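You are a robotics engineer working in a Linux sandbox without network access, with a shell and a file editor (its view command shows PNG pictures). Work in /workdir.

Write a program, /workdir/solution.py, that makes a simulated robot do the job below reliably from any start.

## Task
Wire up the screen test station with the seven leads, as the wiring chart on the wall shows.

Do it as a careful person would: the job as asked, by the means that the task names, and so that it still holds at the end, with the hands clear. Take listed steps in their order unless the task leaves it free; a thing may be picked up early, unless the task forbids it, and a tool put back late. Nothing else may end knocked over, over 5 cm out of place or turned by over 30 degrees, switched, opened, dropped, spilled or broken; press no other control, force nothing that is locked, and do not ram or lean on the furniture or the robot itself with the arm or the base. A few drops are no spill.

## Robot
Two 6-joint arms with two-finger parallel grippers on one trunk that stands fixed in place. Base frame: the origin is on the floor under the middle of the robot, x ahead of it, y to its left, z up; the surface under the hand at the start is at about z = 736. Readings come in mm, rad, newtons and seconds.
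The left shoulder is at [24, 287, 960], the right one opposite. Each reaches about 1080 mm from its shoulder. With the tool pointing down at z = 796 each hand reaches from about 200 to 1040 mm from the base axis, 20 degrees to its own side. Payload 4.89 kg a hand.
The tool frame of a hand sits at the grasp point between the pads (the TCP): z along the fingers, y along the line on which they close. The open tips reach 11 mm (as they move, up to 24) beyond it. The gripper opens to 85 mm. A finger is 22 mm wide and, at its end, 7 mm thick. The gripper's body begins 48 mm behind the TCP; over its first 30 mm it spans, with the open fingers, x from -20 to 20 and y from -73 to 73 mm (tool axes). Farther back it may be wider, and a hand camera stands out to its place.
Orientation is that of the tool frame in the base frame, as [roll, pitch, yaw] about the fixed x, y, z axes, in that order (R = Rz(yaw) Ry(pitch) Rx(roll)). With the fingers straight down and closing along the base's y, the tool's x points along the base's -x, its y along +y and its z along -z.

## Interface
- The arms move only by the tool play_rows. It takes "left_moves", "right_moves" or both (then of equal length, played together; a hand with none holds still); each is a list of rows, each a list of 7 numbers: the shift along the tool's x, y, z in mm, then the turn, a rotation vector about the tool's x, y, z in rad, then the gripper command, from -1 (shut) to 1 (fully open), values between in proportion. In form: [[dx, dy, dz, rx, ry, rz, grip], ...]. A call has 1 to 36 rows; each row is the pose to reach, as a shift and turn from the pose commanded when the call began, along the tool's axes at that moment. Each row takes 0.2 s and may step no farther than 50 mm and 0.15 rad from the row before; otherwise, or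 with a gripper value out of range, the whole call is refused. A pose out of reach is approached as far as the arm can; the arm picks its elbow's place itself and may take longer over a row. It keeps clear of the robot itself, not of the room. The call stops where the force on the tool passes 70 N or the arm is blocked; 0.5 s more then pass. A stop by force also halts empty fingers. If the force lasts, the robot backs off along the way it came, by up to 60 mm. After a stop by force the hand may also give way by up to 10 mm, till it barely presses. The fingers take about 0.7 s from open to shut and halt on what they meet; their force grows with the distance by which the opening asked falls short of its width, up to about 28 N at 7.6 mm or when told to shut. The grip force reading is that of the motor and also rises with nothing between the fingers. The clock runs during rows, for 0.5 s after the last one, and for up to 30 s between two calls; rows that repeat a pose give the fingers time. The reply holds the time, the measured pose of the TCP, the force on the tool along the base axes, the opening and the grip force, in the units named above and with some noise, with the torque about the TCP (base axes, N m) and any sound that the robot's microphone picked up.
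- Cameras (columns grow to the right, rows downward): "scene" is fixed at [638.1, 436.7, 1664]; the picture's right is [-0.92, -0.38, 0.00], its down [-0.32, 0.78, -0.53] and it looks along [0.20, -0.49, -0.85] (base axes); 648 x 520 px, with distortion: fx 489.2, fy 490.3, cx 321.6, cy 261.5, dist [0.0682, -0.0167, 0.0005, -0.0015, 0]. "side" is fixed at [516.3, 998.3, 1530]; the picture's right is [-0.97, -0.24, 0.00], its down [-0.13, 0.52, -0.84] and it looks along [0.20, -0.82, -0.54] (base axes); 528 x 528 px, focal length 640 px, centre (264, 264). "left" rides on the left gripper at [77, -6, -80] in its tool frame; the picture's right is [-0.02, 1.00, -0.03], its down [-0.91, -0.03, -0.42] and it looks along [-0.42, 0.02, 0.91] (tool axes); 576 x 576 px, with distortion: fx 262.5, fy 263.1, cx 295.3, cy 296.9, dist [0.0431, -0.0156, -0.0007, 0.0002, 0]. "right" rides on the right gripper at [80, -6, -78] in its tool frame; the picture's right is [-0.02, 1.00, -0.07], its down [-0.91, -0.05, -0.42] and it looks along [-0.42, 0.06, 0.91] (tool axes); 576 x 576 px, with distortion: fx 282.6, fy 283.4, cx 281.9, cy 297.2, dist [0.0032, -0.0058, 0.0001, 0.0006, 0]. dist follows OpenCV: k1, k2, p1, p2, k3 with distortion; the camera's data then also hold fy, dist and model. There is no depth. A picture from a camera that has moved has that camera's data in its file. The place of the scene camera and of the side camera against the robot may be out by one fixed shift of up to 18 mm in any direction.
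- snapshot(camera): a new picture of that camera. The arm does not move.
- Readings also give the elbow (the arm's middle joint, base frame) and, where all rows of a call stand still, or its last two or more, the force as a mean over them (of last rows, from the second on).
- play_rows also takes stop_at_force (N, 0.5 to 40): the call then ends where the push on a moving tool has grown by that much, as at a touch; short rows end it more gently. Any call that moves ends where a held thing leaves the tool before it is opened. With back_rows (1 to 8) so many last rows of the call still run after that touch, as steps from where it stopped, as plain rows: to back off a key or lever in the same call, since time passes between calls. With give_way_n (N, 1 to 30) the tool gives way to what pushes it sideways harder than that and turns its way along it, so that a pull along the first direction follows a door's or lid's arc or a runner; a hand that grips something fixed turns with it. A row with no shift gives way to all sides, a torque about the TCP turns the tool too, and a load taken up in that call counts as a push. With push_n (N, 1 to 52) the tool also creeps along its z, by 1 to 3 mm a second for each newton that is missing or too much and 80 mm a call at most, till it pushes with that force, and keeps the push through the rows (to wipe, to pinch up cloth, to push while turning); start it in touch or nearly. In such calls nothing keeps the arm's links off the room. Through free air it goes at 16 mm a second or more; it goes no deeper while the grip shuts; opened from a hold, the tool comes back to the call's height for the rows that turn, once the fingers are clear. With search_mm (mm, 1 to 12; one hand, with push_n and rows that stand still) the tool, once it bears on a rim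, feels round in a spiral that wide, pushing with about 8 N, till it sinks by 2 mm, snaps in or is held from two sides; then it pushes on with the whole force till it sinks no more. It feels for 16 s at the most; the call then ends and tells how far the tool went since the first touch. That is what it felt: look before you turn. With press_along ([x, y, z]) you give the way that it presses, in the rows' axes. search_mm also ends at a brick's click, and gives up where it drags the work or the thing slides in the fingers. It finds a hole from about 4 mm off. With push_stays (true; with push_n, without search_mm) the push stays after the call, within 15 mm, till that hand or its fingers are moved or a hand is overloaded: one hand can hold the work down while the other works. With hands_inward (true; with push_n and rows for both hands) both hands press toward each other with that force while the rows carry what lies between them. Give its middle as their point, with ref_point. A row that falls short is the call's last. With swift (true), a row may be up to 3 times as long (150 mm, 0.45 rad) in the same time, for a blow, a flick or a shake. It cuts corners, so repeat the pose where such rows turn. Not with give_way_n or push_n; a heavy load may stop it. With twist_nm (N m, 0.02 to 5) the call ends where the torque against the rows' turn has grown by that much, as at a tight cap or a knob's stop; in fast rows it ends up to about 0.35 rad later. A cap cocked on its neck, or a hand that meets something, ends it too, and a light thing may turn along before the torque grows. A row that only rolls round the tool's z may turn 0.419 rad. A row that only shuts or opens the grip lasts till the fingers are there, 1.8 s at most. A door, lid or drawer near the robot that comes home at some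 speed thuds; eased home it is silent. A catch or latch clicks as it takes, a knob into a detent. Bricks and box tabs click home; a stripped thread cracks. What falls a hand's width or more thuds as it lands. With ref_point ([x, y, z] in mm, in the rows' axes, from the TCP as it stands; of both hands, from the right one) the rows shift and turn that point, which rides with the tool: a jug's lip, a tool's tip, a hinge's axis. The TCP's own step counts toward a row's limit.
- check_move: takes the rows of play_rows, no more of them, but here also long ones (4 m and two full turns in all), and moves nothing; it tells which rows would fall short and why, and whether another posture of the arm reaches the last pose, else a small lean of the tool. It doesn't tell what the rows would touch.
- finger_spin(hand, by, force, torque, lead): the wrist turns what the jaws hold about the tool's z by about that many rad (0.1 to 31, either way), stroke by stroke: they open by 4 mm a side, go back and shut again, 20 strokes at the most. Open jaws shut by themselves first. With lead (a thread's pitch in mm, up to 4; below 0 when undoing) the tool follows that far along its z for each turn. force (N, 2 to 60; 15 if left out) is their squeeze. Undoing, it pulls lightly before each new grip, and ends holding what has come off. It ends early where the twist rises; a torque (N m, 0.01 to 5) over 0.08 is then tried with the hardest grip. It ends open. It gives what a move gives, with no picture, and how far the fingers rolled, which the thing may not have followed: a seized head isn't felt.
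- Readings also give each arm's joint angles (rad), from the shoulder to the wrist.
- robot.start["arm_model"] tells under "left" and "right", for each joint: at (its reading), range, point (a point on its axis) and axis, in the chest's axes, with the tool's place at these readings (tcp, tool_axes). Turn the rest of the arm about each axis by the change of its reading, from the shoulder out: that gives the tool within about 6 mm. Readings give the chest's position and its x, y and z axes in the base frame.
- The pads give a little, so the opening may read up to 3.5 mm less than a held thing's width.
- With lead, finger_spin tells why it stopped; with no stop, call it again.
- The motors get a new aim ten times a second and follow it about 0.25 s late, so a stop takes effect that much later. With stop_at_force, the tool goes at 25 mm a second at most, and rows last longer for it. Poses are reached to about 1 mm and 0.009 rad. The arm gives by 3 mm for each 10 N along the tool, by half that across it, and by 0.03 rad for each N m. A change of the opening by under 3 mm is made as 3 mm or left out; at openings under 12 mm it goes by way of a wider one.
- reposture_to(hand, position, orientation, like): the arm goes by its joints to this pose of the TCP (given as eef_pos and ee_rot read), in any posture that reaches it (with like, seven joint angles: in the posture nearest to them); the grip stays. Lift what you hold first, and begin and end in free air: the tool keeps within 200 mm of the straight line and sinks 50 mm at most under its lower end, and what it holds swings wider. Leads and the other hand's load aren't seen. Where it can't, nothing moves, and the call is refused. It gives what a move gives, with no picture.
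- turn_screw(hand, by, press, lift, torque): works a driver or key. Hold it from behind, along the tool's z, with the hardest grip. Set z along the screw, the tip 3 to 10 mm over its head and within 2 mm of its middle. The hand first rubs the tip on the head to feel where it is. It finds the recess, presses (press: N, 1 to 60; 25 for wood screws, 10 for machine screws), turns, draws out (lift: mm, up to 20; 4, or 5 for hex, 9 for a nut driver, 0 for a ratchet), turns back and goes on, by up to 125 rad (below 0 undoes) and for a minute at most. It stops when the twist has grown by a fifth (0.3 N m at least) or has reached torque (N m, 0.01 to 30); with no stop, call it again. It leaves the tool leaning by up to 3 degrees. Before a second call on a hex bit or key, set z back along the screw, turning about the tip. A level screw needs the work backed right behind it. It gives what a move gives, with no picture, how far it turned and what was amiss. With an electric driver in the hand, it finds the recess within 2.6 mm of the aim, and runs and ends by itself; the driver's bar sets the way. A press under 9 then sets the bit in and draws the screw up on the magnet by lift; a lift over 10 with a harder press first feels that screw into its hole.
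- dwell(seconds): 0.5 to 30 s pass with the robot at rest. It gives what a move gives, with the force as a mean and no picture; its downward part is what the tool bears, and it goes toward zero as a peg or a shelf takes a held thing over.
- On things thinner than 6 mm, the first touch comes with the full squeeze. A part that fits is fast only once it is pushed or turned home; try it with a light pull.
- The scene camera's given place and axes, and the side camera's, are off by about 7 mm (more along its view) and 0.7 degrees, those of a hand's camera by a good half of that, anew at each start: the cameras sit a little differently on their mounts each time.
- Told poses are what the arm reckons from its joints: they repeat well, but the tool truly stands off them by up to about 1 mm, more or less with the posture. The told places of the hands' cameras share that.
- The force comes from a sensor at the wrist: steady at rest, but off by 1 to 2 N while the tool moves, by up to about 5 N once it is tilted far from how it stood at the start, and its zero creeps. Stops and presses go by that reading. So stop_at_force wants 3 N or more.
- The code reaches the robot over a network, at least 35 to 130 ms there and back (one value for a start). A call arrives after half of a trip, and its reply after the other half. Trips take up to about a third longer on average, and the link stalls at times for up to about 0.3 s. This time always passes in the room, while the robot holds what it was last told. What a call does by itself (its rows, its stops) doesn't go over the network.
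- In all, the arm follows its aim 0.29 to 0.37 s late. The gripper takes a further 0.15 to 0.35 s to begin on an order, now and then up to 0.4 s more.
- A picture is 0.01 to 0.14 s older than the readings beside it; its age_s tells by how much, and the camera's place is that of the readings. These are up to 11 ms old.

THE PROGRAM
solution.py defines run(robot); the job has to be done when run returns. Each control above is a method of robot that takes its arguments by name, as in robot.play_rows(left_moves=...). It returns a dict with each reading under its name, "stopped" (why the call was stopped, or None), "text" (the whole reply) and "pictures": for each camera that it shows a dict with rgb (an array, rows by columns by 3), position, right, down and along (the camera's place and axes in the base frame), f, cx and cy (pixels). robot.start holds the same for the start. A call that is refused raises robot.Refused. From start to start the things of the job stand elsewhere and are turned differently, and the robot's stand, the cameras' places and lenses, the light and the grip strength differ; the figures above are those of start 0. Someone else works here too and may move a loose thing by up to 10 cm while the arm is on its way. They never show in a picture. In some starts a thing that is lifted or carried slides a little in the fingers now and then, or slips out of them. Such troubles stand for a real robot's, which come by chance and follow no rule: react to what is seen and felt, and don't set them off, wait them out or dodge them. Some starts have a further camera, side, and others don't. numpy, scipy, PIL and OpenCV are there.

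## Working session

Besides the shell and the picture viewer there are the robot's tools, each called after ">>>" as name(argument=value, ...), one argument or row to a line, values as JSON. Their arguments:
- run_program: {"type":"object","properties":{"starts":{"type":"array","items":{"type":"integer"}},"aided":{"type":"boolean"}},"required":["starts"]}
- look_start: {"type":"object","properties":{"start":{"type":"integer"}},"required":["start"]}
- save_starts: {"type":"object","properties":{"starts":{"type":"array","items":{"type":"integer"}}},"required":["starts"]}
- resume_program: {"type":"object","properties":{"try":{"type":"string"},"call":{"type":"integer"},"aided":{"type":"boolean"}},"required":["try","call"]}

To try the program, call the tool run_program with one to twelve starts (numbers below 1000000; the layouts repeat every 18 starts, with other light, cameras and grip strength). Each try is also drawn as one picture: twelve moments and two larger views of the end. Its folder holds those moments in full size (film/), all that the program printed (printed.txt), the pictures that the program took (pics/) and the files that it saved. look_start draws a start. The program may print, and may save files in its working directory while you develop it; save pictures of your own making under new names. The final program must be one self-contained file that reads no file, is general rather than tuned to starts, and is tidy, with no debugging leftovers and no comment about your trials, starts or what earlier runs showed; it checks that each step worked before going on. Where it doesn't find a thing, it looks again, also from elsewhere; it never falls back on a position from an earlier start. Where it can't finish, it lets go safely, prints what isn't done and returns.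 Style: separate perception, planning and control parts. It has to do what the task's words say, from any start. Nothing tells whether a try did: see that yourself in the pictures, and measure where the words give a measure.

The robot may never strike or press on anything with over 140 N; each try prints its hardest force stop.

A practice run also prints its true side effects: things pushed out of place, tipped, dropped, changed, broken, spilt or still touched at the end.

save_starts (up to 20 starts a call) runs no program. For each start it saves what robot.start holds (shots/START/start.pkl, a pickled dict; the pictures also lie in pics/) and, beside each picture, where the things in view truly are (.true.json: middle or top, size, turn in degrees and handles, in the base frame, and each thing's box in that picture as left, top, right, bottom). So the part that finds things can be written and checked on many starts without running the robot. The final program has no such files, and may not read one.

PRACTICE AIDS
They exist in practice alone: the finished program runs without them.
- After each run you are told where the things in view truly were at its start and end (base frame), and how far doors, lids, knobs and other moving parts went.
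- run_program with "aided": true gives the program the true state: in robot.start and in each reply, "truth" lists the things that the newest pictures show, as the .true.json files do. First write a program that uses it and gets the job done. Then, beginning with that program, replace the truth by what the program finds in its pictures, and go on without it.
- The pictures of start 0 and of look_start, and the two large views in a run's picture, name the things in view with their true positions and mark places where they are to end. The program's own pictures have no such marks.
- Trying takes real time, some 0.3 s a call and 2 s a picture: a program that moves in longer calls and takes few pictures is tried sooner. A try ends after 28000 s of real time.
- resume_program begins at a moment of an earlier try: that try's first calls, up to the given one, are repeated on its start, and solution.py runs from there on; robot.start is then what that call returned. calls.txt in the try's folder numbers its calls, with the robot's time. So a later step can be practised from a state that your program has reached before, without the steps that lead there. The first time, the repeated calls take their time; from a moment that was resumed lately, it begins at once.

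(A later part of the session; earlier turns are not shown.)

```bash
cd /workdir && cat src/30_leads.py src/35_station.py
```

```text
# --------------------------------------------------------------------------------------
# Perception: plugs and cords
# --------------------------------------------------------------------------------------

BODY_LENGTH = 27.0
RELIEF_LENGTH = 10.0
# Width and height of each plug's body, and the length of its metal tip.
PLUG_SIZES = {"red": (11.6, 11.6, 9.0), "yellow": (15.6, 9.6, 8.5),
              "green": (11.6, 11.6, 13.0), "blue": (19.3, 10.6, 8.5)}


@dataclass(eq=False)
class Plug:
    """A plug's pose: the middle of its body, and axes whose x points to its tip."""
    colour: str
    centre: np.ndarray
    axes: np.ndarray
    scale: float = 1.0
    quality: float = 0.0

    @property
    def size(self):
        return self.scale * np.array(PLUG_SIZES[self.colour])

    @property
    def is_round(self):
        return self.size[0] == self.size[1]

    @property
    def angles(self):
        """Yaw, pitch and roll, as frame() takes them; a plug is the same either way up."""
        yaw, dip, roll = Rotation.from_matrix(self.axes).as_euler("ZYX", degrees=True)
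        return np.array([yaw, -dip, 0.0 if self.is_round else wrap(2 * roll) / 2])

    @property
    def is_rolled(self):
        return bool(abs(self.angles[2]) > 20)

    def along(self, distance):
        return self.centre + self.scale * distance * self.axes[:, 0]

    @property
    def tip(self):
        return self.along(BODY_LENGTH / 2 + PLUG_SIZES[self.colour][2])

    @property
    def tail(self):
        return self.along(-BODY_LENGTH / 2 - RELIEF_LENGTH)

    def gap_to(self, seat):
        """How far the body's front stands back from that of a seated plug."""
        return (seat.along(BODY_LENGTH / 2) - self.along(BODY_LENGTH / 2)) @ seat.axes[:, 0]

    def solids(self):
        """The corner points of the body and of the strain relief, both convex."""
        turns = np.radians(np.arange(11.25, 360, 22.5))
        circle = np.column_stack([np.zeros_like(turns), np.cos(turns), np.sin(turns)])
        width, height, _ = PLUG_SIZES[self.colour]
        radius, end = (width / 2 if self.is_round else 1.5), BODY_LENGTH / 2
        flats = np.sign(circle) * [0, width / 2 - radius, height / 2 - radius]
        bevel = 0.4 if self.is_round else 0.9
        body = [flats + circle * (radius - inset) + [side * (end - bevel + inset), 0, 0]
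                for side in (-1, 1) for inset in (0, bevel)]
        relief = [circle * 3.8 - [end - 1, 0, 0], circle * 2.5 - [end + RELIEF_LENGTH, 0, 0]]
        return [self.centre + self.scale * np.vstack(rings) @ self.axes.T for rings in (body, relief)]

    def marks(self):
        """Points spread through the body and along the strain relief."""
        width, height, _ = PLUG_SIZES[self.colour]
        points = [*itertools.product(span(12, 4), width * span(0.44, 0.22), (-0.35 * height, 0.35 * height)),
                  *itertools.product(np.arange(-28, -15, 3), span(1.7, 1.7), [0])]
        return self.centre + self.scale * np.array(points) @ self.axes.T

    def outline_distance(self, view, pixels):
        return np.minimum(*(hull_distance(view.project(solid), pixels) for solid in self.solids()))

    def carried(self, origin, axes):
        """This plug, given in the frame (origin, axes), as seen from outside that frame."""
        return replace(self, centre=origin + axes @ self.centre, axes=axes @ self.axes)

    def seen_from(self, origin, axes):
        """This plug in the frame (origin, axes)."""
        return self.carried(-axes.T @ origin, axes.T)


def fit_plug(guess, views, slack, blurs=(4.0, 2.0, 0.0)):
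    """Match a plug's outline to its colour in the views.

    slack tells how far the guess may be out: along and about its own axes, and in scale.
    """
    slack = np.array(slack, float)

    def moved(change):
        change = change * slack
        turn = Rotation.from_rotvec(change[3:6] * [not guess.is_round, 1, 1], degrees=True).as_matrix()
        return replace(guess, centre=guess.centre + guess.axes @ change[:3], axes=guess.axes @ turn,
                       scale=guess.scale + change[6])

    def rim_pixels(plug, view, blur):
        corners = view.project(np.vstack(plug.solids()))
        low = np.clip(corners.min(axis=0) - 12, 0, view.value.shape[::-1]).astype(int)
        high = np.clip(corners.max(axis=0) + 12, 0, view.value.shape[::-1]).astype(int)
        pixels = np.mgrid[low[0]:high[0], low[1]:high[1]].reshape(2, -1).T
        pixels = pixels[np.abs(plug.outline_distance(view, pixels)) < 2.5 + 2 * blur][::1 + int(blur)]
        at = pixels[:, 1], pixels[:, 0]
        own = view.masks[plug.colour]
        hidden = cv2.dilate(view.coloured - own, np.ones((3, 3)))[at]
        seen = cv2.GaussianBlur(own, (0, 0), blur / 2) if blur else own
        return view, pixels, seen[at], ramp(hidden, 0.6, 0.2) * ramp(view.value[at], 0.03, 0.15) * view.clear[at]

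    def mismatch(plug, rims, blur):
        return np.concatenate([
            weight * (ramp(plug.outline_distance(view, pixels), 1.1 + blur, -1.1 - blur) - seen)
            for view, pixels, seen, weight in rims])

    change = np.zeros(7)
    for blur in blurs:
        rims = [rim_pixels(moved(change), view, blur) for view in views]
        change = optimize.least_squares(lambda trial: np.append(mismatch(moved(trial), rims, blur), trial),
                                        change, method="lm", ftol=1e-4, x_scale=1.0, max_nfev=120).x
    plug = moved(change)
    rims = [rim_pixels(plug, view, 0.0) for view in views]
    wrong = np.sum(np.abs(mismatch(plug, rims, 0.0)) > 0.5)
    return replace(plug, quality=1.0 - 2.0 * (wrong + 1) / (sum(rim[3].sum() for rim in rims) + 2))


def coverage(plug, views):
    """The share of a plug's body that shows its colour; what hides it counts in part."""
    points = plug.centre + 0.75 * (plug.solids()[0][None] - plug.centre)
    own, coloured, clear = np.hstack([[view.sample(image, points)[0] for image in
                                       (view.masks[plug.colour], view.coloured, view.clear)] for view in views])
    return np.mean(np.maximum((own + coloured) / 2, 0.75 * (1 - clear)))


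@functools.cache
def plug_templates(colour, yaw):
    """Where, seen from above, a plug's colour must be and where it must not be; 1 mm cells."""
    cells = lattice(np.zeros(3), [1, 0, 0], span(32), [0, 1, 0], span(32)) @ frame(yaw)
    along, across, half, end = cells[..., 0], np.abs(cells[..., 1]), PLUG_SIZES[colour][0] / 2, BODY_LENGTH / 2
    regions = ((np.abs(along) < end - 0.5) & (across < half - 0.3),
               (np.abs(along + end + 8) < 7) & (across < 2.2),
               (np.abs(along - end - 6) < 3.5) & (across < half),
               (np.abs(along + end + 7) < 4) & (across > 4.8) & (across < max(half, 7.5)),
               (np.abs(along) < end) & (np.abs(across - half - 3) < 1.5))
    body, tail, front, shoulders, sides = (region / np.float32(region.sum()) for region in regions)
    return 0.8 * body + 0.2 * tail, 0.5 * front + 0.2 * shoulders + 0.3 * sides


def spot_plugs(view, points, colours, seated):
    """Loose plugs that a view shows on a level plane of points, 1 mm apart along base x and y."""
    free = np.ones_like(view.value)
    for solid in (solid for plug in seated for solid in replace(plug, scale=1.15).solids()):
        view.blank(free, solid)
    coloured, *layers = cv2.split(view.sample(
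        np.dstack([view.coloured] + [view.masks[colour] * free for colour in colours]), points))
    yaws, found = np.arange(-180, 180, 7.5), []
    for colour, own in zip(colours, layers):
        thick = cv2.distanceTransform((own > 0.5).astype(np.uint8), cv2.DIST_L2, 5) > 3.7
        patches, _ = ndimage.label(cv2.dilate(thick.astype(np.uint8), np.ones((15, 15))))
        maybe, own = np.pad(0.4 * own + 0.6 * coloured, 32), np.pad(own, 32)
        for rows, columns in ndimage.find_objects(patches):
            window = np.s_[rows.start:rows.stop + 64, columns.start:columns.stop + 64]
            scores = []
            for inside, outside in (plug_templates(colour, yaw) for yaw in yaws):
                covered, shown, spilt = (cv2.matchTemplate(image[window], template, cv2.TM_CCORR)
                                         for image, template in ((maybe, inside), (own, inside), (own, outside)))
                scores.append(np.minimum(covered, 1.6 * shown) - spilt)
            best, turn = np.max(scores, axis=0), np.argmax(scores, axis=0)
            for at in map(tuple, np.argwhere((best > 0.5) & (best == ndimage.maximum_filter(best, 9)))):
                found.append(Plug(colour, points[rows, columns][at].copy(), frame(yaws[turn[at]]),
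                                  quality=float(best[at])))
    return found


def distinct(plugs):
    """The plugs, best first, without those that repeat a better one."""
    kept = []
    for plug in sorted(plugs, key=lambda plug: -plug.quality):
        if not any(other.colour == plug.colour
                   and np.all(np.abs((plug.centre - other.centre) @ other.axes) < [22, 0.75 * other.size[0], 9])
                   for other in kept):
            kept.append(plug)
    return kept


def find_drift(marks, heading, lengthwise, colour, view):
    """How a thing with these points on it has been pushed over the table: across its heading, and
    by at most lengthwise along it. Returns (origin, axes): its point p now lies at origin + axes @ p."""
    evidence, middle = view.clear * (view.masks[colour] + view.coloured - 1), marks.mean(axis=0)
    along, across, _ = frame(heading).T
    shifts, turns = lattice(np.zeros(3), along, span(lengthwise), across, span(24)).reshape(-1, 3), span(30, 5)
    scores = [view.sample(evidence, middle + (marks - middle) @ frame(turn).T + shifts[:, None]).mean(axis=1)
              - np.linalg.norm(shifts, axis=1) / 100 - abs(turn) / 300 for turn in turns]
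    turn, shift = np.unravel_index(np.argmax(scores), np.shape(scores))
    return middle + shifts[shift] - frame(turns[turn]) @ middle, frame(turns[turn])


def cord_courses(plug, shown, dips=(0.0,)):
    """Yields the likeliest courses of a plug's cord and their costs, 4 mm longer each time.

    shown(points) tells how much places look like the cord; dips are the bends up and down to try.
    """
    bends = np.array(list(itertools.product(np.arange(-24, 25, 8.0), dips)))
    courses, headings, costs = plug.tail[None, None], plug.angles[None, :2] * [1, -1] + [180, 0], np.zeros(1)
    while True:
        headings = headings[:, None] + bends
        yaws, pitches = np.moveaxis(np.radians(headings), -1, 0)
        ends = courses[:, -1:] + 4.0 * np.dstack([np.cos(yaws) * np.cos(pitches), np.sin(yaws) * np.cos(pitches),
                                                  np.sin(pitches)])
        costs = (costs[:, None] + np.sum((bends / 40) ** 2, axis=1) + 3 * (1 - shown(ends))).ravel()
        headings, ends, order = headings.reshape(-1, 2), ends.reshape(-1, 3), np.argsort(costs)
        states = np.rint(np.column_stack([ends / 2, headings / 16])) @ [1e12, 1e9, 1e6, 1e3, 1]
        keep = order[np.sort(np.unique(states[order], return_index=True)[1])[:250 * len(dips)]]
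        courses = np.concatenate([courses[keep // len(bends)], ends[keep, None]], axis=1)
        headings, costs = headings[keep], costs[keep]
        yield courses, costs


def cord_links(plug, plugs, views):
    """For each of the plugs, how badly a cord on the table leads to it from this one; 0 to 1."""
    images = [0.3 * view.masks[plug.colour] + 0.7 * view.coloured for view in views]
    tails, least = np.array([other.tail for other in plugs]), np.ones(len(plugs))

    def shown(points):
        return np.max([view.sample(image, points) for view, image in zip(views, images)], axis=0)

    for courses, costs in itertools.islice(cord_courses(plug, shown), 50, 130):
        misses = np.linalg.norm(courses[:, -1:] - tails, axis=-1)
        least = np.minimum(least, (costs[:, None] + 3 * misses).min(axis=0) / 150)
    return least


def trace_cord(plug, views, table, count):
    """So many points along a plug's cord in space, from close views, and how well each is seen."""
    disc = cv2.getStructuringElement(cv2.MORPH_ELLIPSE, (11, 11))
    thin = [cv2.morphologyEx(view.masks[plug.colour], cv2.MORPH_TOPHAT, disc) for view in views]
    images = [cv2.GaussianBlur(view.clear * (own + 1.5 * view.coloured - 1.5), (0, 0), 1.0)
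              for view, own in zip(views, thin)]

    def shown(points):
        witnesses = np.maximum(sum(view.sample(view.clear, points) for view in views), min(len(views), 3))
        return (sum(view.sample(image, points) for view, image in zip(views, images)) / witnesses
                - ramp(points[..., 2], table + 2, table - 2) - (points[..., 2] - table) / 500)

    courses, _ = next(itertools.islice(cord_courses(plug, shown, (-8.0, 0.0, 8.0)), count - 2, None))
    return courses[0], shown(courses[:1])[0]


def crossings(course, colour, views):
    """Which points of a cord's course have another cord passing over them."""
    points, seen = course[:, None] + np.multiply.outer(np.arange(5.5, 40, 1.5), UP), []
    for view in views:
        elsewhere = cv2.polylines(np.ones_like(view.value), [np.int32(np.rint(view.project(course)))], False, 0.0, 7)
        foreign = elsewhere + view.coloured - view.masks[colour]
        seen.append(view.sample(np.dstack([view.coloured, view.clear, foreign]), points) > 0.5)
    coloured, clear, foreign = np.moveaxis(seen, -1, 0)
    return np.any(np.all(coloured | ~clear, axis=0) & (np.sum(clear & foreign, axis=0) > 1), axis=1)


# --------------------------------------------------------------------------------------
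# Perception: the station and what lies before it
# --------------------------------------------------------------------------------------

SOCKET_HEIGHT = 38.8
DEVICE_HEIGHT = 82.0


@dataclass(eq=False)
class Socket:
    device: str
    index: int
    lead: tuple
    filled: bool = False
    clicked: bool = False
    misfit: float = 0.0
    presses: int = 0

    def __str__(self):
        return f"{self.lead[0]} lead {self.lead[1]} in the {self.device}"

    @property
    def done(self):
        """Whether its plug has clicked and is still home. Each press since then outweighs some of what is seen."""
        return self.filled and self.clicked and self.misfit < min(0.5 + 0.5 * self.presses, 1.5)


@dataclass(eq=False)
class End:
    """A loose end of a lead: where its plug was last known to be, and how it has fared."""
    lead: tuple
    plug: Plug
    seen: bool = False
    overlaid: bool = False
    tries: int = 0
    hardship: float = 0.0
    tangle: float = 0.0
    drags: int = 0
    tippings: int = 0
    failed_holds: list = field(default_factory=list)
    bad_places: list = field(default_factory=list)

    def note_move(self, hold, snagged):
        """Weigh lifting this plug against drawing it out, after a move that has not plugged it in."""
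        self.tangle += -6.0 if hold.is_far else 6.0 if snagged else 1.5
        if not snagged:
            self.failed_holds, self.drags = [], 0
        elif hold.on_cord:
            self.failed_holds.append(hold.along)


class Station:
    """The row of devices. panels and table hold what each hand has measured for itself.

    Its own frame lies on the table under the generator's middle socket, x into the devices.
    """

    def __init__(self, panels):
        generator = panels["left"]["pattern generator"]
        self.panels, self.scale = panels, generator.scale
        self.yaw, self.axes = generator.yaw, frame(generator.yaw)
        self.origin = generator.middle - SOCKET_HEIGHT * UP
        self.table = dict.fromkeys(HANDS, self.origin[2])
        self.sockets = [Socket(device, *entry) for device, row in CHART.items() for entry in enumerate(row)]
        self.left_end, self.right_end = self.lane(self.sockets[0]), self.lane(self.sockets[-1])

    def point(self, ahead, left, up=0.0):
        return self.origin + self.axes @ [ahead, left, up]

    def local(self, points):
        return (points - self.origin) @ self.axes

    def hands(self, socket):
        return [hand for hand in HANDS if socket.device in self.panels[hand]]

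    def seat(self, socket, hand=None):
        """The pose of a plug that is home in the socket."""
        panel = self.panels[hand or self.hands(socket)[0]][socket.device]
        axes = frame(panel.yaw)
        return Plug(socket.lead[0], panel.point(socket.index) - self.scale * BODY_LENGTH / 2 * axes[:, 0],
                    axes, self.scale)

    def lane(self, socket):
        """How far to the left a socket lies."""
        return self.local(self.seat(socket).centre)[1]

    def sockets_of(self, lead):
        return [socket for socket in self.sockets if socket.lead == lead]

    def seated(self, but=None):
        return [self.seat(socket) for socket in self.sockets if socket.filled and socket is not but]

    def obstacles(self, but=None):
        """Points on the devices' fronts and tops, and on the plugs in all sockets but the one named."""
        row = self.axes[:, 1], np.arange(self.right_end - 45, self.left_end + 50, 6.0)
        front = lattice(self.origin, *row, UP, np.arange(DEVICE_HEIGHT, 0, -8.0))
        top = lattice(self.point(0, 0, DEVICE_HEIGHT + 10), *row, self.axes[:, 0], np.arange(20, 140, 15.0))
        plugs = [lattice(plug.centre, plug.axes[:, 0], np.arange(-13.5, 14, 5), plug.axes[:, 1],
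                         plug.size[0] * span(0.5, 0.5)) for plug in self.seated(but)]
        tails = [plug.along(-distance) for plug in self.seated(but) for distance in (18, 23)]
        return np.vstack([part.reshape(-1, 3) for part in (front, top, *plugs, *tails)])


def nearest_views(views, point, count):
    return sorted(views, key=lambda view: np.linalg.norm(view.position - point))[:count]


def looks_filled(seat, views):
    """Whether views from afar show a plug in or near its seat."""
    views = nearest_views(views, seat.centre, 2)
    plug = fit_plug(seat, views, [6, 1.5, 0.3, 1, 3, 10, 1e-3], (2.0, 0.0))
    return abs(plug.gap_to(seat)) < 5 and coverage(plug, views) > 0.7


def measure_stuck_plug(seat, views):
    """The pose of a plug that sticks in its socket, part of the way in and maybe askew."""
    guesses = [replace(seat, centre=seat.along(BODY_LENGTH / 2) - (BODY_LENGTH / 2 + 4) * axes[:, 0], axes=axes)
               for axes in (seat.axes @ frame(yaw, pitch) for pitch in (0, 10, 20) for yaw in (0, -10, 10))]
    return fit_plug(max(guesses, key=lambda guess: coverage(guess, views)), views, [3, 1.5, 1.5, 1e-3, 6, 6, 1e-3],
                    (2.0, 0.0))


def seating_error(seat, views):
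    """How far a plug is from home, a tilt included, by the nearest close views; infinite if it is not there."""
    views = nearest_views(views, seat.centre, 3)
    plug = measure_stuck_plug(seat, views)
    tilt = np.linalg.norm((plug.angles - seat.angles)[:2])
    print("seat", seat.colour, "%.1f" % plug.gap_to(seat), plug.angles - seat.angles, "q %.2f c %.2f" % (plug.quality, coverage(plug, views)))  #D
    return plug.gap_to(seat) + 0.1 * beyond(tilt, 5.0) if coverage(plug, views) > 0.65 else np.inf


def find_loose_plugs(views, station, colours):
    """The plugs that lie before the station, as if they lay flat on the table; best first."""
    found = []
    for view in views:
        points = lattice([*view.position[:2], station.origin[2] + 7], [1, 0, 0], np.arange(-70, 290.0),
                         [0, 1, 0], span(290))
        for plug in spot_plugs(view, points, colours, station.seated()):
            ahead, left, _ = station.local(plug.centre)
            if ahead < 25 and station.right_end - 260 < left < station.left_end + 230:
                slant = np.linalg.norm((plug.centre - view.position)[:2])
                found.append(replace(plug, quality=plug.quality - slant / 5000))
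    return distinct(found)


def name_ends(plugs, views, station):
    """Pair the plugs by their cords, and give each lead to the nearest sockets of its colour."""
    ends = [End(socket.lead, station.seat(socket)) for socket in station.sockets]
    for colour in COLOURS:
        own = [end for end in ends if end.lead[0] == colour]
        found = [plug for plug in plugs if plug.colour == colour][:len(own)]
        links = np.array([cord_links(plug, found, views) for plug in found])
        print(colour, [(station.local(p.centre)[:2], round(p.quality, 2)) for p in found], (100 * links).astype(int).tolist())  #D

        def cost(choice):
            way = sum(np.linalg.norm(end.plug.centre - plug.centre) for end, plug in zip(choice, found))
            return way / 1000 + sum(min(links[i, j], links[j, i]) - 0.7
                                    for i, j in itertools.combinations(range(len(found)), 2)
                                    if choice[i].lead == choice[j].lead)

        for end, plug in zip(min(itertools.permutations(own, len(found)), key=cost), found):
            for other in own:
                if other.lead == end.lead and not other.seen:
                    other.plug = plug
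            end.seen = True
    return ends


def track_ends(ends, plugs):
    """Match newly found plugs to the ends, so that as few as possible have moved."""
    for colour in COLOURS:
        own = [end for end in ends if end.lead[0] == colour]
        found = [plug for plug in plugs if plug.colour == colour]
        costs = [[np.log1p(np.linalg.norm((plug.centre - end.plug.centre)[:2]) / 15) - 10 * plug.quality
                  - 0.1 * end.seen for plug in found] for end in own]
        pairs = dict(zip(*optimize.linear_sum_assignment(np.reshape(costs, (len(own), len(found))))))
        for at, end in enumerate(own):
            end.seen = at in pairs
            if end.seen:
                end.plug = found[pairs[at]]


def raise_plug(flat, sight, views, station):
    """The full pose of a plug that was spotted along a line of sight, as if it lay flat."""
    fits = []
    for roll in (0,) if flat.is_round else (0, -35, 35, -75, 75):
        guesses = [replace(flat, centre=flat.centre + sight * rise / sight[2], axes=flat.axes @ frame(0, pitch, roll),
                           scale=station.scale, quality=-(rise + abs(pitch)) / 2000)
                   for rise in np.arange(-1.5, 48, 3) for pitch in (0, -20, 20, -40, 40)]
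        guess = max(guesses, key=lambda guess: coverage(guess, views) + guess.quality)
        fits.append(fit_plug(guess, views, [3, 3, 3, 15, 10, 10, 0.002], (2.0, 0.0)))
        if fits[0].quality > 0.85 and station.local(fits[0].centre)[2] < 7.5:
            break
    print("guess", len(views), [(round(station.local(f.centre)[2], 1), round(f.angles[2]), round(f.quality, 2)) for f in fits])  #D
    return max(fits, key=lambda fit: fit.quality + 0.01 * (fit is fits[0]))


def measure_plug(rough, views, station):
    """A plug's full pose, from a close view on each side and one from above; None if it is not there.
    Also returns the views that show it: one from the side may be blocked."""
    def miss(plug):
        return np.linalg.norm(plug.centre - rough.centre)

    points = lattice(rough.centre, [1, 0, 0], span(70), [0, 1, 0], span(70))
    spotted = [(plug.quality - miss(plug) / 60 + 0.2 * (view is views[-1]), plug, view) for view in views
               for plug in distinct(spot_plugs(view, points, [rough.colour], station.seated())) if miss(plug) < 45]
    if not spotted:
        return None, views
    _, flat, view = max(spotted, key=lambda entry: entry[0])
    fits = []
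    for some in (views, views[1:], views[::2]):
        fits.append((raise_plug(flat, view.position - flat.centre, some, station), some))
        if fits[0][0].quality > 0.72:
            break
    return max(fits, key=lambda fit: fit[0].quality + 0.15 * len(fit[1]))


def settle_plug(plug, views, table):
    """Refine a plug's pose, and lay it on the table if it lies flat as far as the views tell."""
    plug = fit_plug(plug, views, [3, 3, 3, 15, 10, 10, 0.002], (0.0,))
    yaw, pitch, roll = plug.angles
    lying = table + plug.size[1] / 2
    print("settle", plug.colour, "dz %.2f" % (plug.centre[2] - lying), plug.angles, round(plug.scale, 3), round(plug.quality, 2))  #D
    if abs(pitch) > 3.5 or abs(roll) > 15 or plug.centre[2] > lying + 1.2:
        return plug
    flat = replace(plug, centre=np.append(plug.centre[:2], lying), axes=frame(yaw))
    return fit_plug(flat, views, [3, 3, 1e-3, 1e-3, 1e-3, 10, 1e-3], (0.0,))


def table_map(views, station):
    """Places on the table before the sockets, and how far each lies from anything on or over the table,
    and from what lies on it."""
    cell = 2.0
    points = lattice(station.point(0, 0, 3), station.axes[:, 0], np.arange(-460, -20, cell),
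                     station.axes[:, 1], np.arange(station.right_end - 100, station.left_end + 60, cell))
    busy = np.max([view.sample(view.busy * view.clear, points) for view in views], axis=0) > 0.5
    bare = np.max([view.sample((1 - view.busy) * view.clear, points) for view in views], axis=0) > 0.8
    return points, *(cell * cv2.distanceTransform(np.uint8(np.pad(free[1:-1, 1:-1], 1)), cv2.DIST_L2, 5)
                     for free in (~busy, ~busy | bare))


def plug_in_hand(held, view, position, axes):
    """Where the hand's own camera sees a held plug, in the tool's frame."""
    seen = fit_plug(held.carried(position, axes), [view], [4, 1, 0.05, 0.05, 0.05, 2, 1e-3])
    return seen.seen_from(position, axes)


def cord_on_tip(plug, view):
    """Whether the hand's own camera sees a cord lie across the front of a plug that is held before a panel."""
    alongs = np.arange(6, 25.0)
    points = lattice(plug.centre + plug.size[1] / 2 * UP, plug.axes[:, 0], alongs, plug.axes[:, 1], span(4))
    own, coloured, chroma = (view.sample(image, points)
                             for image in (view.masks[plug.colour], view.coloured, view.chroma))
    cord = (coloured - own * (alongs < 19)[:, None] > 0.5) & (chroma > 0.15)
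    if cord.sum() > 3: print("! cord on tip", cord.sum())  #D
    return cord.sum() > 15
```

```bash
cd /workdir && cat src/40_planning.py; cat w/build.py
```

```text
# --------------------------------------------------------------------------------------
# Planning
# --------------------------------------------------------------------------------------

LEAN = 12.0             # forward lean of the fingers, which keeps the hand off the devices
MOST_LEAN = 24.0        # of the fingers against a plug, beyond which the camera would meet the cords
TURN_LIMIT = 115.0      # how far the wrist turns the tool from straight ahead
TRAVEL_HEIGHT = 135.0   # of the TCP over the table, clear of the devices
CARRY_HEIGHT = 62.0     # of a held plug over the table, clear of the plugs that are in
CORD_LENGTH = 440.0     # between the middles of a lead's plugs
CORD_SLACK = 320.0      # how far a lead's ends may be apart without a pull
STIFF_LENGTH = 88.0     # of a cord, within which its plug follows the hand like a rigid thing
LOOP_DEPTH = 228.0      # how far from the devices a plugged lead hangs
TWIST_HEIGHT = 200.0    # of a held plug over the table, at which its cord hangs down from it
WALL_ROOM = 70.0        # how far the wrist may pass the last socket toward the side wall


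@dataclass
class Hold:
    """A place to pinch, so far from a plug's middle toward its tip. marks are points on what is pinched."""
    along: float
    point: np.ndarray
    heading: float
    width: float
    top: float
    marks: np.ndarray
    firm: bool = False
    roll: float = 0.0

    @property
    def on_cord(self):
        return self.along < -BODY_LENGTH / 2

    @property
    def is_far(self):
        return self.along < -STIFF_LENGTH


@dataclass
class Grasp:
    """A pose of the tool around a plug or its cord. Only a firm one serves to plug in.

    With an entry (a shift in the tool's axes) the fingers come down there, shut, and push
    the cords that hang over the plug aside before they open.
    """
    position: np.ndarray
    axes: np.ndarray
    opening: float
    hold: Hold = None
    firm: bool = False
    cost: float = 0.0
    entry: np.ndarray = None

    def carried(self, origin, axes):
        """This grasp, moved along with its thing."""
        return replace(self, position=origin + axes @ self.position, axes=axes @ self.axes,
                       hold=replace(self.hold, marks=origin + self.hold.marks @ axes.T))


def panel_poses(hand, outer, inner):
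    """Camera places and tool axes that show the sockets between two points from all sides."""
    side = side_of(hand)
    for share, yaw, pitch, roll in ((0.85, 0, 35, 0), (0.7, -40, 35, 0), (0.6, -30, 20, 30), (0.5, 0, 10, 0),
                                    (0.5, 0, 42, 0), (0.4, 30, 20, -30), (0.4, 45, 35, 0), (0.3, 15, 30, 25),
                                    (0.3, -15, 30, -25), (0.1, 0, 35, 0)):
        axes = tool_frame(side * yaw, pitch, side * roll)
        yield outer + share * (inner - outer) + 10 * UP - axes @ [-86.0, 0.0, 175.0], axes


def survey_poses(station, hand, round_):
    """Poses that overlook a hand's half of the table, other ones in each round; the last is its rest."""
    back, shift, height, lean = ((200, 0, 290, 5), (150, 60, 260, 0), (260, -50, 220, 20))[round_ % 3]
    places = [(back, 110 + shift, height, lean), (back, 330 + shift, height, lean), (480, 260, 380, 5)]
    return [(station.point(-back, side_of(hand) * left, height), tool_frame(station.yaw, lean))
            for back, left, height, lean in places]


def close_poses(station, hand, plug):
    """Poses that show a plug from both sides and then from above."""
    ahead, left, _ = station.local(plug.centre)
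    return [(station.point(ahead - back, max(left + side_of(hand) * aside, station.right_end - WALL_ROOM), 195),
             tool_frame(station.yaw, 5)) for back, aside in ((115, -140), (115, 140), (35, 0))]


def cord_poses(station, hand, plug, mate):
    """Poses that show a lead's cord from one plug to the other, and keep off the other hand."""
    near, far = (station.local(one.centre)[1] for one in (plug, mate))
    way = np.copysign(1.0, far - near)
    limits = (-90, np.inf) if hand == "left" else (station.right_end - WALL_ROOM, 90)
    places = (250, near - 50 * way), (360, (near + far) / 2), (250, far + 50 * way), (150, far - 70 * way)
    return [(station.point(-back, np.clip(left, *limits), 195), tool_frame(station.yaw, 5)) for back, left in places]


def inspection_poses(station, hand, sockets):
    """Poses that look straight down on the plugs in these sockets, and then the hand's rest."""
    lanes = [station.lane(socket) for socket in sockets]
    lefts = np.linspace(min(lanes) - WALL_ROOM, max(lanes) + WALL_ROOM, 3 + int(np.ptp(lanes) / 65))
    return [*((station.point(-48, left, 195), tool_frame(station.yaw, 5)) for left in lefts),
            survey_poses(station, hand, 0)[-1]]


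def tool_pose(held, plug):
    """The tool's pose that brings a held plug to where plug is."""
    axes = plug.axes @ held.axes.T
    return plug.centre - axes @ held.centre, axes


def stretch(hand, plug):
    """The arm's overreach when it holds a plug there."""
    return overreach(hand, plug.centre + 20 * UP, tool_frame(plug.angles[0], LEAN))


def hindrance(station, ends, plug):
    """How much the lead with these ends, dragged to its sockets and plugged in, hinders taking a loose plug."""
    lanes = [station.lane(socket) for socket in station.sockets_of(ends[0].lead)]
    ahead, left, _ = station.local(plug.centre)
    turns = np.linspace(0, np.pi, 90)
    distance = np.hypot(ahead + LOOP_DEPTH * np.sin(turns),
                        left - np.mean(lanes) - np.ptp(lanes) / 2 * np.cos(turns)).min()
    lanes += [station.local(end.plug.centre)[1] for end in ends]
    crossed = min(lanes) < left < max(lanes) and ahead > -LOOP_DEPTH
    return (max(ramp(distance, 45, 10), 0.4 * crossed) * (1 + ramp(ahead, -130, -180))
            + 2.5 * ramp(distance, 65, 35) * ramp(ahead, -85, -45))


def first_lead(station, ends):
    """The lead to work on: one that is half in, else the first in the order that buries plugs least.
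    A lead that keeps failing waits for the others."""
    leads = {end.lead: [other for other in ends if other.lead == end.lead] for end in ends if end.seen}
    ranks = {lead: (sum(end.tries for end in own) // 6, len(own), -sum(end.seen for end in own))
             for lead, own in leads.items()}
    due = [lead for lead in leads if ranks[lead] == min(ranks.values())]
    waiting = [end for lead in due for end in leads[lead]]
    harm = np.array([[hindrance(station, leads[lead], end.plug) for end in waiting] for lead in due])
    places = np.array(list(itertools.permutations(range(len(due)))))
    earlier = places[:, :, None] < places[:, None, [due.index(end.lead) for end in waiting]]
    place = places[np.sum((earlier * harm).sum(axis=1) ** 1.5, axis=1).argmin()]
    print("order", [due[k][0][0] + due[k][1][0] for k in np.argsort(place)], [(due[i][0][0] + e.lead[0][0] + e.lead[1][0], round(harm[i, j], 1)) for i in range(len(due)) for j, e in enumerate(waiting) if place[i] < place[due.index(e.lead)] and harm[i, j] > 0.45])  #D
    return due[place.argmin()]


def next_step(station, ends):
    """The end to take next and its socket, such that a lead's two plugs need not pass each other."""
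    lead = first_lead(station, ends)
    own, sockets = [end for end in ends if end.lead == lead and end.seen], station.sockets_of(lead)

    def cost(step):
        end, socket = step
        total, side = 70.0 * end.tries + 30.0 * end.hardship, 1 if socket is sockets[0] else -1
        for mate in (mate for mate in own if mate is not end):
            across = end.plug.axes[:, 1] + mate.plug.axes[:, 1] + station.axes[:, 1]
            crossed = side * (end.plug.centre - mate.plug.centre) @ across < 0
            ahead, left, _ = station.local(mate.plug.centre)
            total += 400 * crossed - np.clip(side * (station.lane(socket) - left), 0, 150) + 0.3 * ahead
        return total

    return min(((end, socket) for end in own for socket in sockets if not socket.filled), key=cost)


def best_hand(station, plug, socket):
    """The hand that best reaches a plug, and its socket too if it can."""
    def cost(hand):
        if hand not in station.hands(socket):
            return 1000 * (stretch(hand, plug) > 0) + 500 + stretch(hand, plug)
        worst = max(stretch(hand, plug), stretch(hand, station.seat(socket, hand)))
        return 1000 * (stretch(hand, plug) > 0) + 500 * (worst > 0) + worst

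    return min(HANDS, key=cost)


def hand_hits(points, position, axes, opening):
    """Whether the hand or its camera meets any of the points on its way down to this pose."""
    x, y, z = ((points - position) @ axes).T
    rise = fingertip_reach(opening) - z
    depth = np.interp(rise, [36, 42, 88, 100], [12.5, 22, 22, 42])
    width = opening / 2 + np.interp(rise, [16, 22, 36, 42, 52, 92], [9, 15, 17, 26, 40, 66])
    camera = (x > 0) & (x < 118) & (np.abs(y) < 35) & (z < -55)
    return np.any(camera | (rise > -2) & (np.abs(x) < depth) & (np.abs(y) < width))


def toward_wall(station, position, axes):
    """How far the wrist stands too near the side wall, for poses of the tool; negative if it has room."""
    return station.right_end - WALL_ROOM - 15 - station.local(position - WRIST_LENGTH * axes[:, 2])[..., 1]


def lowest_fingertip(axes, opening):
    """How far the lowest corner of the fingers lies below the TCP."""
    return np.abs(axes[2]) @ [11.0, opening / 2 + 7.0, fingertip_reach(opening)]


def body_holds(plug):
    """The places where a plug may be pinched."""
    yaw, pitch, roll = plug.angles
    level = -48 < pitch < 15 and abs(yaw) < TURN_LIMIT and plug.quality > 0.6
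    body = plug.solids()[0]
    places = [(along, 0.0) for along in (-3, -6.5, -10, 5, 13)]
    if level and 15 < abs(roll) < 45:
        places += [(along, np.sign(roll) * min(0.6 * abs(roll), 25)) for along in (-6.5, -10)]
    return [Hold(along, plug.along(along), yaw, np.ptp(body @ frame(yaw, 0, tilt)[:, 1]), body[:, 2].max(),
                 plug.marks(), level and along < 0 and (abs(roll) <= 15 or tilt != 0), tilt) for along, tilt in places]


def cord_holds(plug, mate, views, table):
    """The places where a plug's cord may be pinched, and how far along it other cords pass over it.
    The farther part is followed from the lead's other plug, if that is given."""
    course, seen = trace_cord(plug, views, table, 36)
    lengths = BODY_LENGTH / 2 + RELIEF_LENGTH + 4 * np.arange(80)
    parts, holds = [(course, seen, -lengths[:36])], []
    if mate is not None:
        parts.append([row[:33:-1] for row in (*trace_cord(mate, views, table, 80), lengths - CORD_LENGTH)])
    for course, seen, alongs in parts:
        for at in range(1 if alongs[0] > -STIFF_LENGTH else 6, len(course) - 6, 2):
            near, far = (slice(max(at - count, 0), at + count + 1) for count in (3, 6))
            way = course[near][0] - course[near][-1]
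            heading = np.degrees(np.arctan2(way[1], way[0]))
            if seen[near].mean() > 0.2:
                marks = np.vstack([course[far] + aside * frame(heading)[:, 1] for aside in (-1.5, 0, 1.5)])
                holds.append(Hold(alongs[at], course[at], heading, 8.0, course[near, 2].max() + 3, marks))
    return holds, np.concatenate([alongs[crossings(course, plug.colour, views)] for course, _, alongs in parts])


def clutter(views, plug, fingertips, axes):
    """What takes up the fingers' plane over their tips: each cell's rise and its place across the
    fingers, and whether anything but the plug's body is there, and anything of another colour."""
    rises, xs, ys = np.arange(-2, 50, 2.0), span(11, 2.2), span(48)
    points = np.vstack([lattice(fingertips - rise * axes[:, 2], axes[:, 0], xs, axes[:, 1], ys) for rise in rises])
    seen = []
    for view in views:
        elsewhere = np.ones_like(view.value)
        view.blank(elsewhere, replace(plug, scale=1.1 * plug.scale).solids()[0])
        free = np.dstack([view.busy, view.coloured - view.masks[plug.colour]]) < 0.5 * view.clear[..., None]
        seen.append(view.sample(np.dstack([free, elsewhere]), points) > 0.5)
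    empty, not_foreign, off_body = np.moveaxis(np.any(seen, axis=0).reshape(len(rises), len(xs), len(ys), 3), -1, 0)
    return rises, ys, off_body & ~empty | ~not_foreign, ~not_foreign


def is_overlaid(plug, views):
    """Whether a cord lies over a plug's tip or just before it."""
    level = lattice(plug.centre, plug.axes[:, 0], np.arange(21, 36.0),
                    frame(plug.angles[0])[:, 1], span(plug.size[0] / 2))
    points = np.vstack([level + rise * UP for rise in np.arange(6, 36, 2.0)])
    return np.sum(np.min([view.sample(view.coloured, points) for view in views], axis=0) > 0.5) > 40


def ways_down(cells, width, top):
    """Yields (opening, entry, cost) for the ways to get the fingers round a thing of that width,
    whose top they clear by that rise."""
    rises, ys, anything, foreign = cells
    beside, low, high = np.abs(ys) - width / 2, rises < max(top - 6, 1), rises > top - 2

    def blocked(levels, under, between):
        return (anything[levels].any(axis=0)[:, under].sum() + foreign[levels].any(axis=0)[:, between].sum()) * 0.73

    parting = min((blocked(high, (np.abs(ys - aside) < 10) & (beside > 1), np.abs(ys - aside) < 10)
                   + 0.8 + abs(abs(aside) - 20) / 30, aside) for aside in np.arange(-38, 39, 2.0))
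    for spare in (3.5, 2.2):
        under, tight = (beside > spare - 0.3) & (beside < spare + 8), (3.5 - spare) / 2
        for levels, entry, cost in ((rises > -3, None, 0.0), (low, np.array([0, parting[1], -top]), parting[0])):
            yield width + 2 * spare, entry, (cost + tight + blocked(levels, under, [])
                                             + blocked(levels, [], beside < 2) / 3)


def approaches(plug, hold):
    """Tool axes to take a hold with, best first: (axes, whether the grasp is firm, cost)."""
    yaw = hold.heading if abs(hold.heading) < TURN_LIMIT else wrap(hold.heading + 180)
    pitch = plug.angles[1]
    if hold.roll:
        for lean in (6, 14, 22):
            yield frame(yaw, pitch, hold.roll) @ tool_frame(0, max(lean, min(-pitch, MOST_LEAN))), True, 1 + lean / 8
        return
    yield tool_frame(yaw, np.clip(0, LEAN + pitch, MOST_LEAN + pitch) if hold.firm else 4.0), hold.firm, 0.0
    yield tool_frame(yaw, MOST_LEAN), hold.firm and not plug.is_round and pitch > -5, 1.5
    for roll in (22, -22):
        yield tool_frame(yaw, LEAN, roll), False, 3.5 + 20 * hold.on_cord


def finger_hazards(station, loose):
    """Points that the fingers had better miss, with a cost: the metal tips of these loose plugs,
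    and the stiff start of each seated plug's cord."""
    tips = [plug.along(along) + side * (plug.size[0] / 2 - 3) * plug.axes[:, 1]
            for plug in loose for along in (16, 21) for side in (-1, 1)]
    roots = [([plug.along(-back) for plug in station.seated()], 3.5) for back in (27, 31, 35)]
    return [(np.reshape(points, (-1, 3)), cost) for points, cost in [(tips, 6.0), *roots]]


def hold_cost(hold, firm, covered, plug, end):
    """What speaks against a hold, by its place and by how the end has fared. A plug that is lifted over
    a lead that covers its cord hooks round that lead; it is better drawn out from beyond."""
    cost = 4 * sum(abs(failed - hold.along) <= 8 * hold.on_cord for failed in end.failed_holds)
    cost += max(-end.tangle if hold.is_far else end.tangle, 0)
    if not firm:
        cost += 6 + 3 * ramp(min(hold.along - covered[covered < hold.along], default=CORD_LENGTH), 110, 60)
    if hold.on_cord:
        return cost + np.interp(-hold.along, [0, 120, 280], [1, 4, 6]) + 2 * (abs(plug.angles[2]) > 45)
    return cost + abs(hold.along + 3) / 8


def plan_grasp(plug, views, station, hand, end, others, mate=None):
    """The best grasp whose fingers come down beside an end's plug or cord on nothing else, or None."""
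    obstacles, overlaid, grasps = station.obstacles(), is_overlaid(plug, views[:3]), []
    hazards = finger_hazards(station, others)
    holds, covered = cord_holds(plug, mate, views, station.table[hand])
    print("covered", covered)  #D
    for hold in body_holds(plug) + holds:
        reach, floor = fingertip_reach(hold.width), station.table[hand] + (-0.4 if hold.roll else 0.6)
        for axes, firm, cost in approaches(plug, hold):
            headroom = hold.point[2] - floor - lowest_fingertip(axes, hold.width + 7)
            position = hold.point + min(headroom / -axes[2, 2], 7.0 + 4 * hold.on_cord - reach) * axes[:, 2]
            if (overreach(hand, position, axes) > 12 or hand_hits(obstacles, position, axes, hold.width + 7)
                    or toward_wall(station, position, axes) > 0):
                continue
            cost += hold_cost(hold, firm, covered, plug, end)
            cells = clutter(views, plug, position + reach * axes[:, 2], axes)
            top = (hold.top + 1.3 - position[2] + lowest_fingertip(axes, hold.width)) / -axes[2, 2]
            for opening, entry, way in ways_down(cells, hold.width, top):
                if entry is None:
                    way += 1.5 * overlaid
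                elif abs(axes[2, 1]) > 0.1 or hand_hits(obstacles, position + axes @ entry, axes, 0):
                    continue
                else:
                    way += 14 * end.drags
                way += sum(harm * hand_hits(points, position, axes, opening) for points, harm in hazards)
                grasps.append(Grasp(position, axes, opening, hold, firm, cost + way, entry))
            break
    print("grasps", overlaid, " ".join("%d:%s" % (h, "/".join("%.1f" % min([g.cost for g in grasps if g.hold.along == h and (g.entry is None) == e] or [99]) for e in (True, False))) for h in dict.fromkeys(g.hold.along for g in grasps)))  #D
    return min(grasps, key=lambda grasp: grasp.cost, default=None)


def grasp_behind(plug):
    """The grasp on the strain relief of a plug in its socket, from which the fingers push on its body."""
    yaw, pitch, _ = plug.angles
    axes = tool_frame(yaw, max(pitch, 0) + 2)
    return Grasp(plug.along(-BODY_LENGTH / 2 - 13.5) + (11 - fingertip_reach(0)) * axes[:, 2], axes, plug.size[0] + 8)


def plan_put_down(station, views, hand, held, start, end, anchor, socket):
    """The tool's pose that lays an end's plug, now held at start, on a clear spot on the way to its socket,
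    turned toward the devices. anchor is the lead's other end."""
    points, room, floor_room = table_map(views, station)
    axes = tool_pose(held, start)[1]
    yaw, _, roll = start.angles
    tool_yaw = yaw_of(axes)
    turn = np.clip(tool_yaw + np.clip(yaw, -25, 25) - yaw, -TURN_LIMIT, TURN_LIMIT) - tool_yaw
    tip_over = -40.0 * np.sign(roll) * start.is_rolled
    axes = frame(yaw + turn, 0, tip_over) @ frame(-yaw) @ tool_frame(tool_yaw, 8.0)
    positions = points - axes @ held.centre
    positions[..., 2] = station.table[hand] + lowest_fingertip(axes, held.size[0] + 7) + 1.5

    def distance(place):
        return np.linalg.norm((points - place)[..., :2], axis=-1)

    ahead, left, _ = np.moveaxis(station.local(points), -1, 0)
    cost = (3 * np.maximum(24 - room, 0) + np.maximum(38 - room, 0) + 5 * np.maximum(28 - floor_room, 0)
            + 5 * np.maximum(distance(anchor) - CORD_SLACK, 0) + 2 * np.maximum(60 - distance(anchor), 0)
            + 50 * np.maximum(overreach(hand, positions, axes), 0)
            + 50 * np.maximum(toward_wall(station, positions - TRAVEL_HEIGHT * axes[:, 2], axes), 0)
            + sum(70 * ramp(distance(place), 50, 20) for place in end.bad_places[-7:])
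            + 0.6 * distance(start.centre) + 3 * np.maximum(ahead + 90, 0) + 0.5 * np.maximum(-110 - ahead, 0)
            + 5 * np.maximum(station.local(positions)[..., 0] + 80, 0)
            + (0.3 if hand in station.hands(socket) else 1.0) * np.abs(left - station.lane(socket)))
    print("park", station.local(points.reshape(-1, 3)[cost.argmin()]), room.ravel()[cost.argmin()], floor_room.ravel()[cost.argmin()], round(turn), tip_over)  #D
    return positions.reshape(-1, 3)[cost.argmin()], axes


def plan_pull(station, views, hand, grasp, anchor):
    """Where to bring a held cord, so that its plug is drawn along to about where the cord was taken."""
    points, room, _ = table_map(views, station)
    hold, positions = grasp.hold, points + (CARRY_HEIGHT + 15) * UP
    x, y, _ = np.moveaxis(hold.point + 50 * frame(hold.heading)[:, 0] - points, -1, 0)
    travel, heading = np.hypot(x, y) - 50, np.degrees(np.arctan2(y, x))
    ahead, left, _ = np.moveaxis(station.local(points), -1, 0)
    cost = (np.abs(travel + hold.along) + np.abs(beyond(wrap(heading - hold.heading), 40))
            + np.abs(beyond(heading, 50)) + 3 * np.maximum(24 - room, 0)
            + 5 * np.maximum(np.linalg.norm(positions - anchor, axis=-1) - hold.along - CORD_LENGTH + 15, 0)
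            + 5 * np.abs(beyond(ahead + 240, 140)) + 5 * np.maximum(-side_of(hand) * left - 90, 0)
            + 50 * np.maximum(overreach(hand, positions, grasp.axes), 0)
            + 50 * np.maximum(toward_wall(station, positions - TRAVEL_HEIGHT * grasp.axes[:, 2], grasp.axes), 0))
    print("! pull", station.local(hold.point), station.local(points.reshape(-1, 3)[cost.argmin()]), "travel", round(travel.ravel()[cost.argmin()]))  #D
    return positions.reshape(-1, 3)[cost.argmin()]


def plan_twist(station, position, axes, end, anchor):
    """The pose, high over this one and turned the way that the cord curls, which leaves a twist in a held
    lead. That rolls a plug over which its cord keeps on edge. Now and then the other way is tried."""
    way = np.sign((anchor - position) @ station.axes[:, 1]) * (-1) ** (end.tippings // 4)
    yaw = yaw_of(axes) + np.clip(145 * way - yaw_of(axes), -170, 170)
    return np.append(position[:2], station.origin[2] + TWIST_HEIGHT + 20), tool_frame(yaw, LEAN)
import glob,sys,re
src=''.join(open(f).read() for f in sorted(glob.glob('/workdir/src/*.py')))
mode=sys.argv[1] if len(sys.argv)>1 else 'lib'
if mode=='final':
    src=''.join(l for l in src.splitlines(True) if not l.rstrip().endswith('#D'))
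    open('/workdir/solution.py','w').write(src)
else:
    open('/workdir/w/sol.py','w').write(src)
    if mode=='dev':
        open('/workdir/solution.py','w').write(src+''.join(open(f).read() for f in sys.argv[2:])+open('/workdir/w/rec.py').read())
```

```bash
cd /workdir && ls runs | tail -30 && python3 - <<'E'
import glob,re,numpy as np
rows=[]
for f in sorted(glob.glob('runs/0[23]*_start*/debug.txt')):
    L=open(f).read().splitlines()
    for i,l in enumerate(L):
        m=re.search(r'down \[\s*(\S+)\s+(\S+)\s+([^\s\]]+)\s*\] \[([^\]]*)\]',l)
        if m:
            nxt=[x for x in L[i+1:i+5] if 'held [' in x]
            if nxt:
                h=re.search(r'held \[\s*(\S+)\s+(\S+)\s+([^\s\]]+)\s*\] width (\S+)/(\S+) (\w+)',nxt[0])
                rows.append((f.split('/')[1],float(m[3]),m[4],float(h[3]),float(h[4]),float(h[5]),h[6]))
F=[r for r in rows if r[-1]=='True']
print(len(rows),len(F))
print(np.percentile([r[1] for r in F],[0,1,2,5,10,50,100]))
print(np.percentile([r[3] for r in F],[0,10,50,90,95,98,99,100]))
for r in sorted(F,key=lambda r:r[1])[:20]: print(r)
print()
for r in sorted(F,key=lambda r:-r[3])[:12]: print(r)
E
```

```text
029_start35
029_start40
029_start41
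029_start42
029_start43
029_start45
029_start46
029_start47
029_start48
029_start62
029_start67
030_start40
031_start46
032_start40
033_start40
034_start40
035_start40
036_start40
037_start51
037_start56
037_start57
037_start58
037_start59
037_start60
037_start64
037_start66
037_start76
037_start80
037_start82
037_start85
773 524
[-3.4   -2.677 -2.554 -0.9   -0.6   -0.15   0.7  ]
[17.5   21.4   22.4   23.67  24.3   25.254 26.377 27.5  ]
('037_start60', -3.4, '-1.4  0.2 -0.1', 26.8, 10.5, 11.3, 'True')
('037_start66', -3.2, '-1.   1.8  1.1', 25.4, 18.8, 18.3, 'True')
('029_start35', -3.0, '-0.9 -0.4  2.5', 24.8, 11.6, 11.6, 'True')
('020_start32', -2.8, '-0.4  1.4  1.4', 24.5, 11.5, 11.7, 'True')
('029_start62', -2.7, '0.7 0.1 3.2', 24.7, 11.7, 11.4, 'True')
('037_start85', -2.7, '-0.3  0.2  1.2', 26.4, 15.3, 15.1, 'True')
('020_start33', -2.6, '0.  0.3 1.2', 25.2, 15.2, 15.2, 'True')
('020_start37', -2.6, ' 0.7 -0.2  0.2', 22.5, 15.6, 15.4, 'True')
('029_start43', -2.6, '-0.6  0.4  0.9', 24.6, 11.5, 11.7, 'True')
('029_start47', -2.6, '-0.2  1.   0.4', 26.3, 15.3, 15.1, 'True')
('037_start66', -2.6, '-1.4 -1.6  1.5', 26.4, 15.2, 14.9, 'True')
('029_start46', -2.5, '-0.1  0.2  1.6', 27.0, 18.7, 18.8, 'True')
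('037_start76', -2.1, ' 0.8 -1.4  1.9', 26.0, 11.2, 11.4, 'True')
('037_start80', -2.1, ' 0.  -0.1  0.9', 24.1, 11.5, 11.4, 'True')
('037_start66', -1.9, '-1.1  2.1  1.7', 21.4, 11.2, 11.1, 'True')
('020_start31', -1.8, ' 0.3 -0.4  0.3', 23.1, 11.2, 11.2, 'True')
('020_start44', -1.8, '-0.3  0.1  0.6', 23.1, 11.6, 11.4, 'True')
('037_start60', -1.7, '-0.9  1.3 -0.8', 24.6, 15.2, 15.2, 'True')
('020_start31', -1.6, ' 3.1 -1.5  2.4', 21.9, 15.1, 15.2, 'True')
('029_start48', -1.6, '-3.  -2.1  2.8', 22.8, 10.9, 11.2, 'True')

('037_start80', 0.1, ' 0.3  0.1 -1.5', 27.5, 19.2, 18.8, 'True')
('020_start44', 0.3, ' 1.1 -0.1  1. ', 27.4, 19.2, 18.8, 'True')
('029_start46', -2.5, '-0.1  0.2  1.6', 27.0, 18.7, 18.8, 'True')
('037_start60', -3.4, '-1.4  0.2 -0.1', 26.8, 10.5, 11.3, 'True')
('037_start66', -2.6, '-1.4 -1.6  1.5', 26.4, 15.2, 14.9, 'True')
('037_start85', -2.7, '-0.3  0.2  1.2', 26.4, 15.3, 15.1, 'True')
('029_start47', -2.6, '-0.2  1.   0.4', 26.3, 15.3, 15.1, 'True')
('037_start76', -2.1, ' 0.8 -1.4  1.9', 26.0, 11.2, 11.4, 'True')
('037_start66', -3.2, '-1.   1.8  1.1', 25.4, 18.8, 18.3, 'True')
('020_start33', -0.5, '-0.4 -1.   0.8', 25.3, 18.9, 18.7, 'True')
('029_start67', -0.4, ' 0.3 -1.6  1.1', 25.3, 15.2, 15.2, 'True')
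('020_start33', -2.6, '0.  0.3 1.2', 25.2, 15.2, 15.2, 'True')
```

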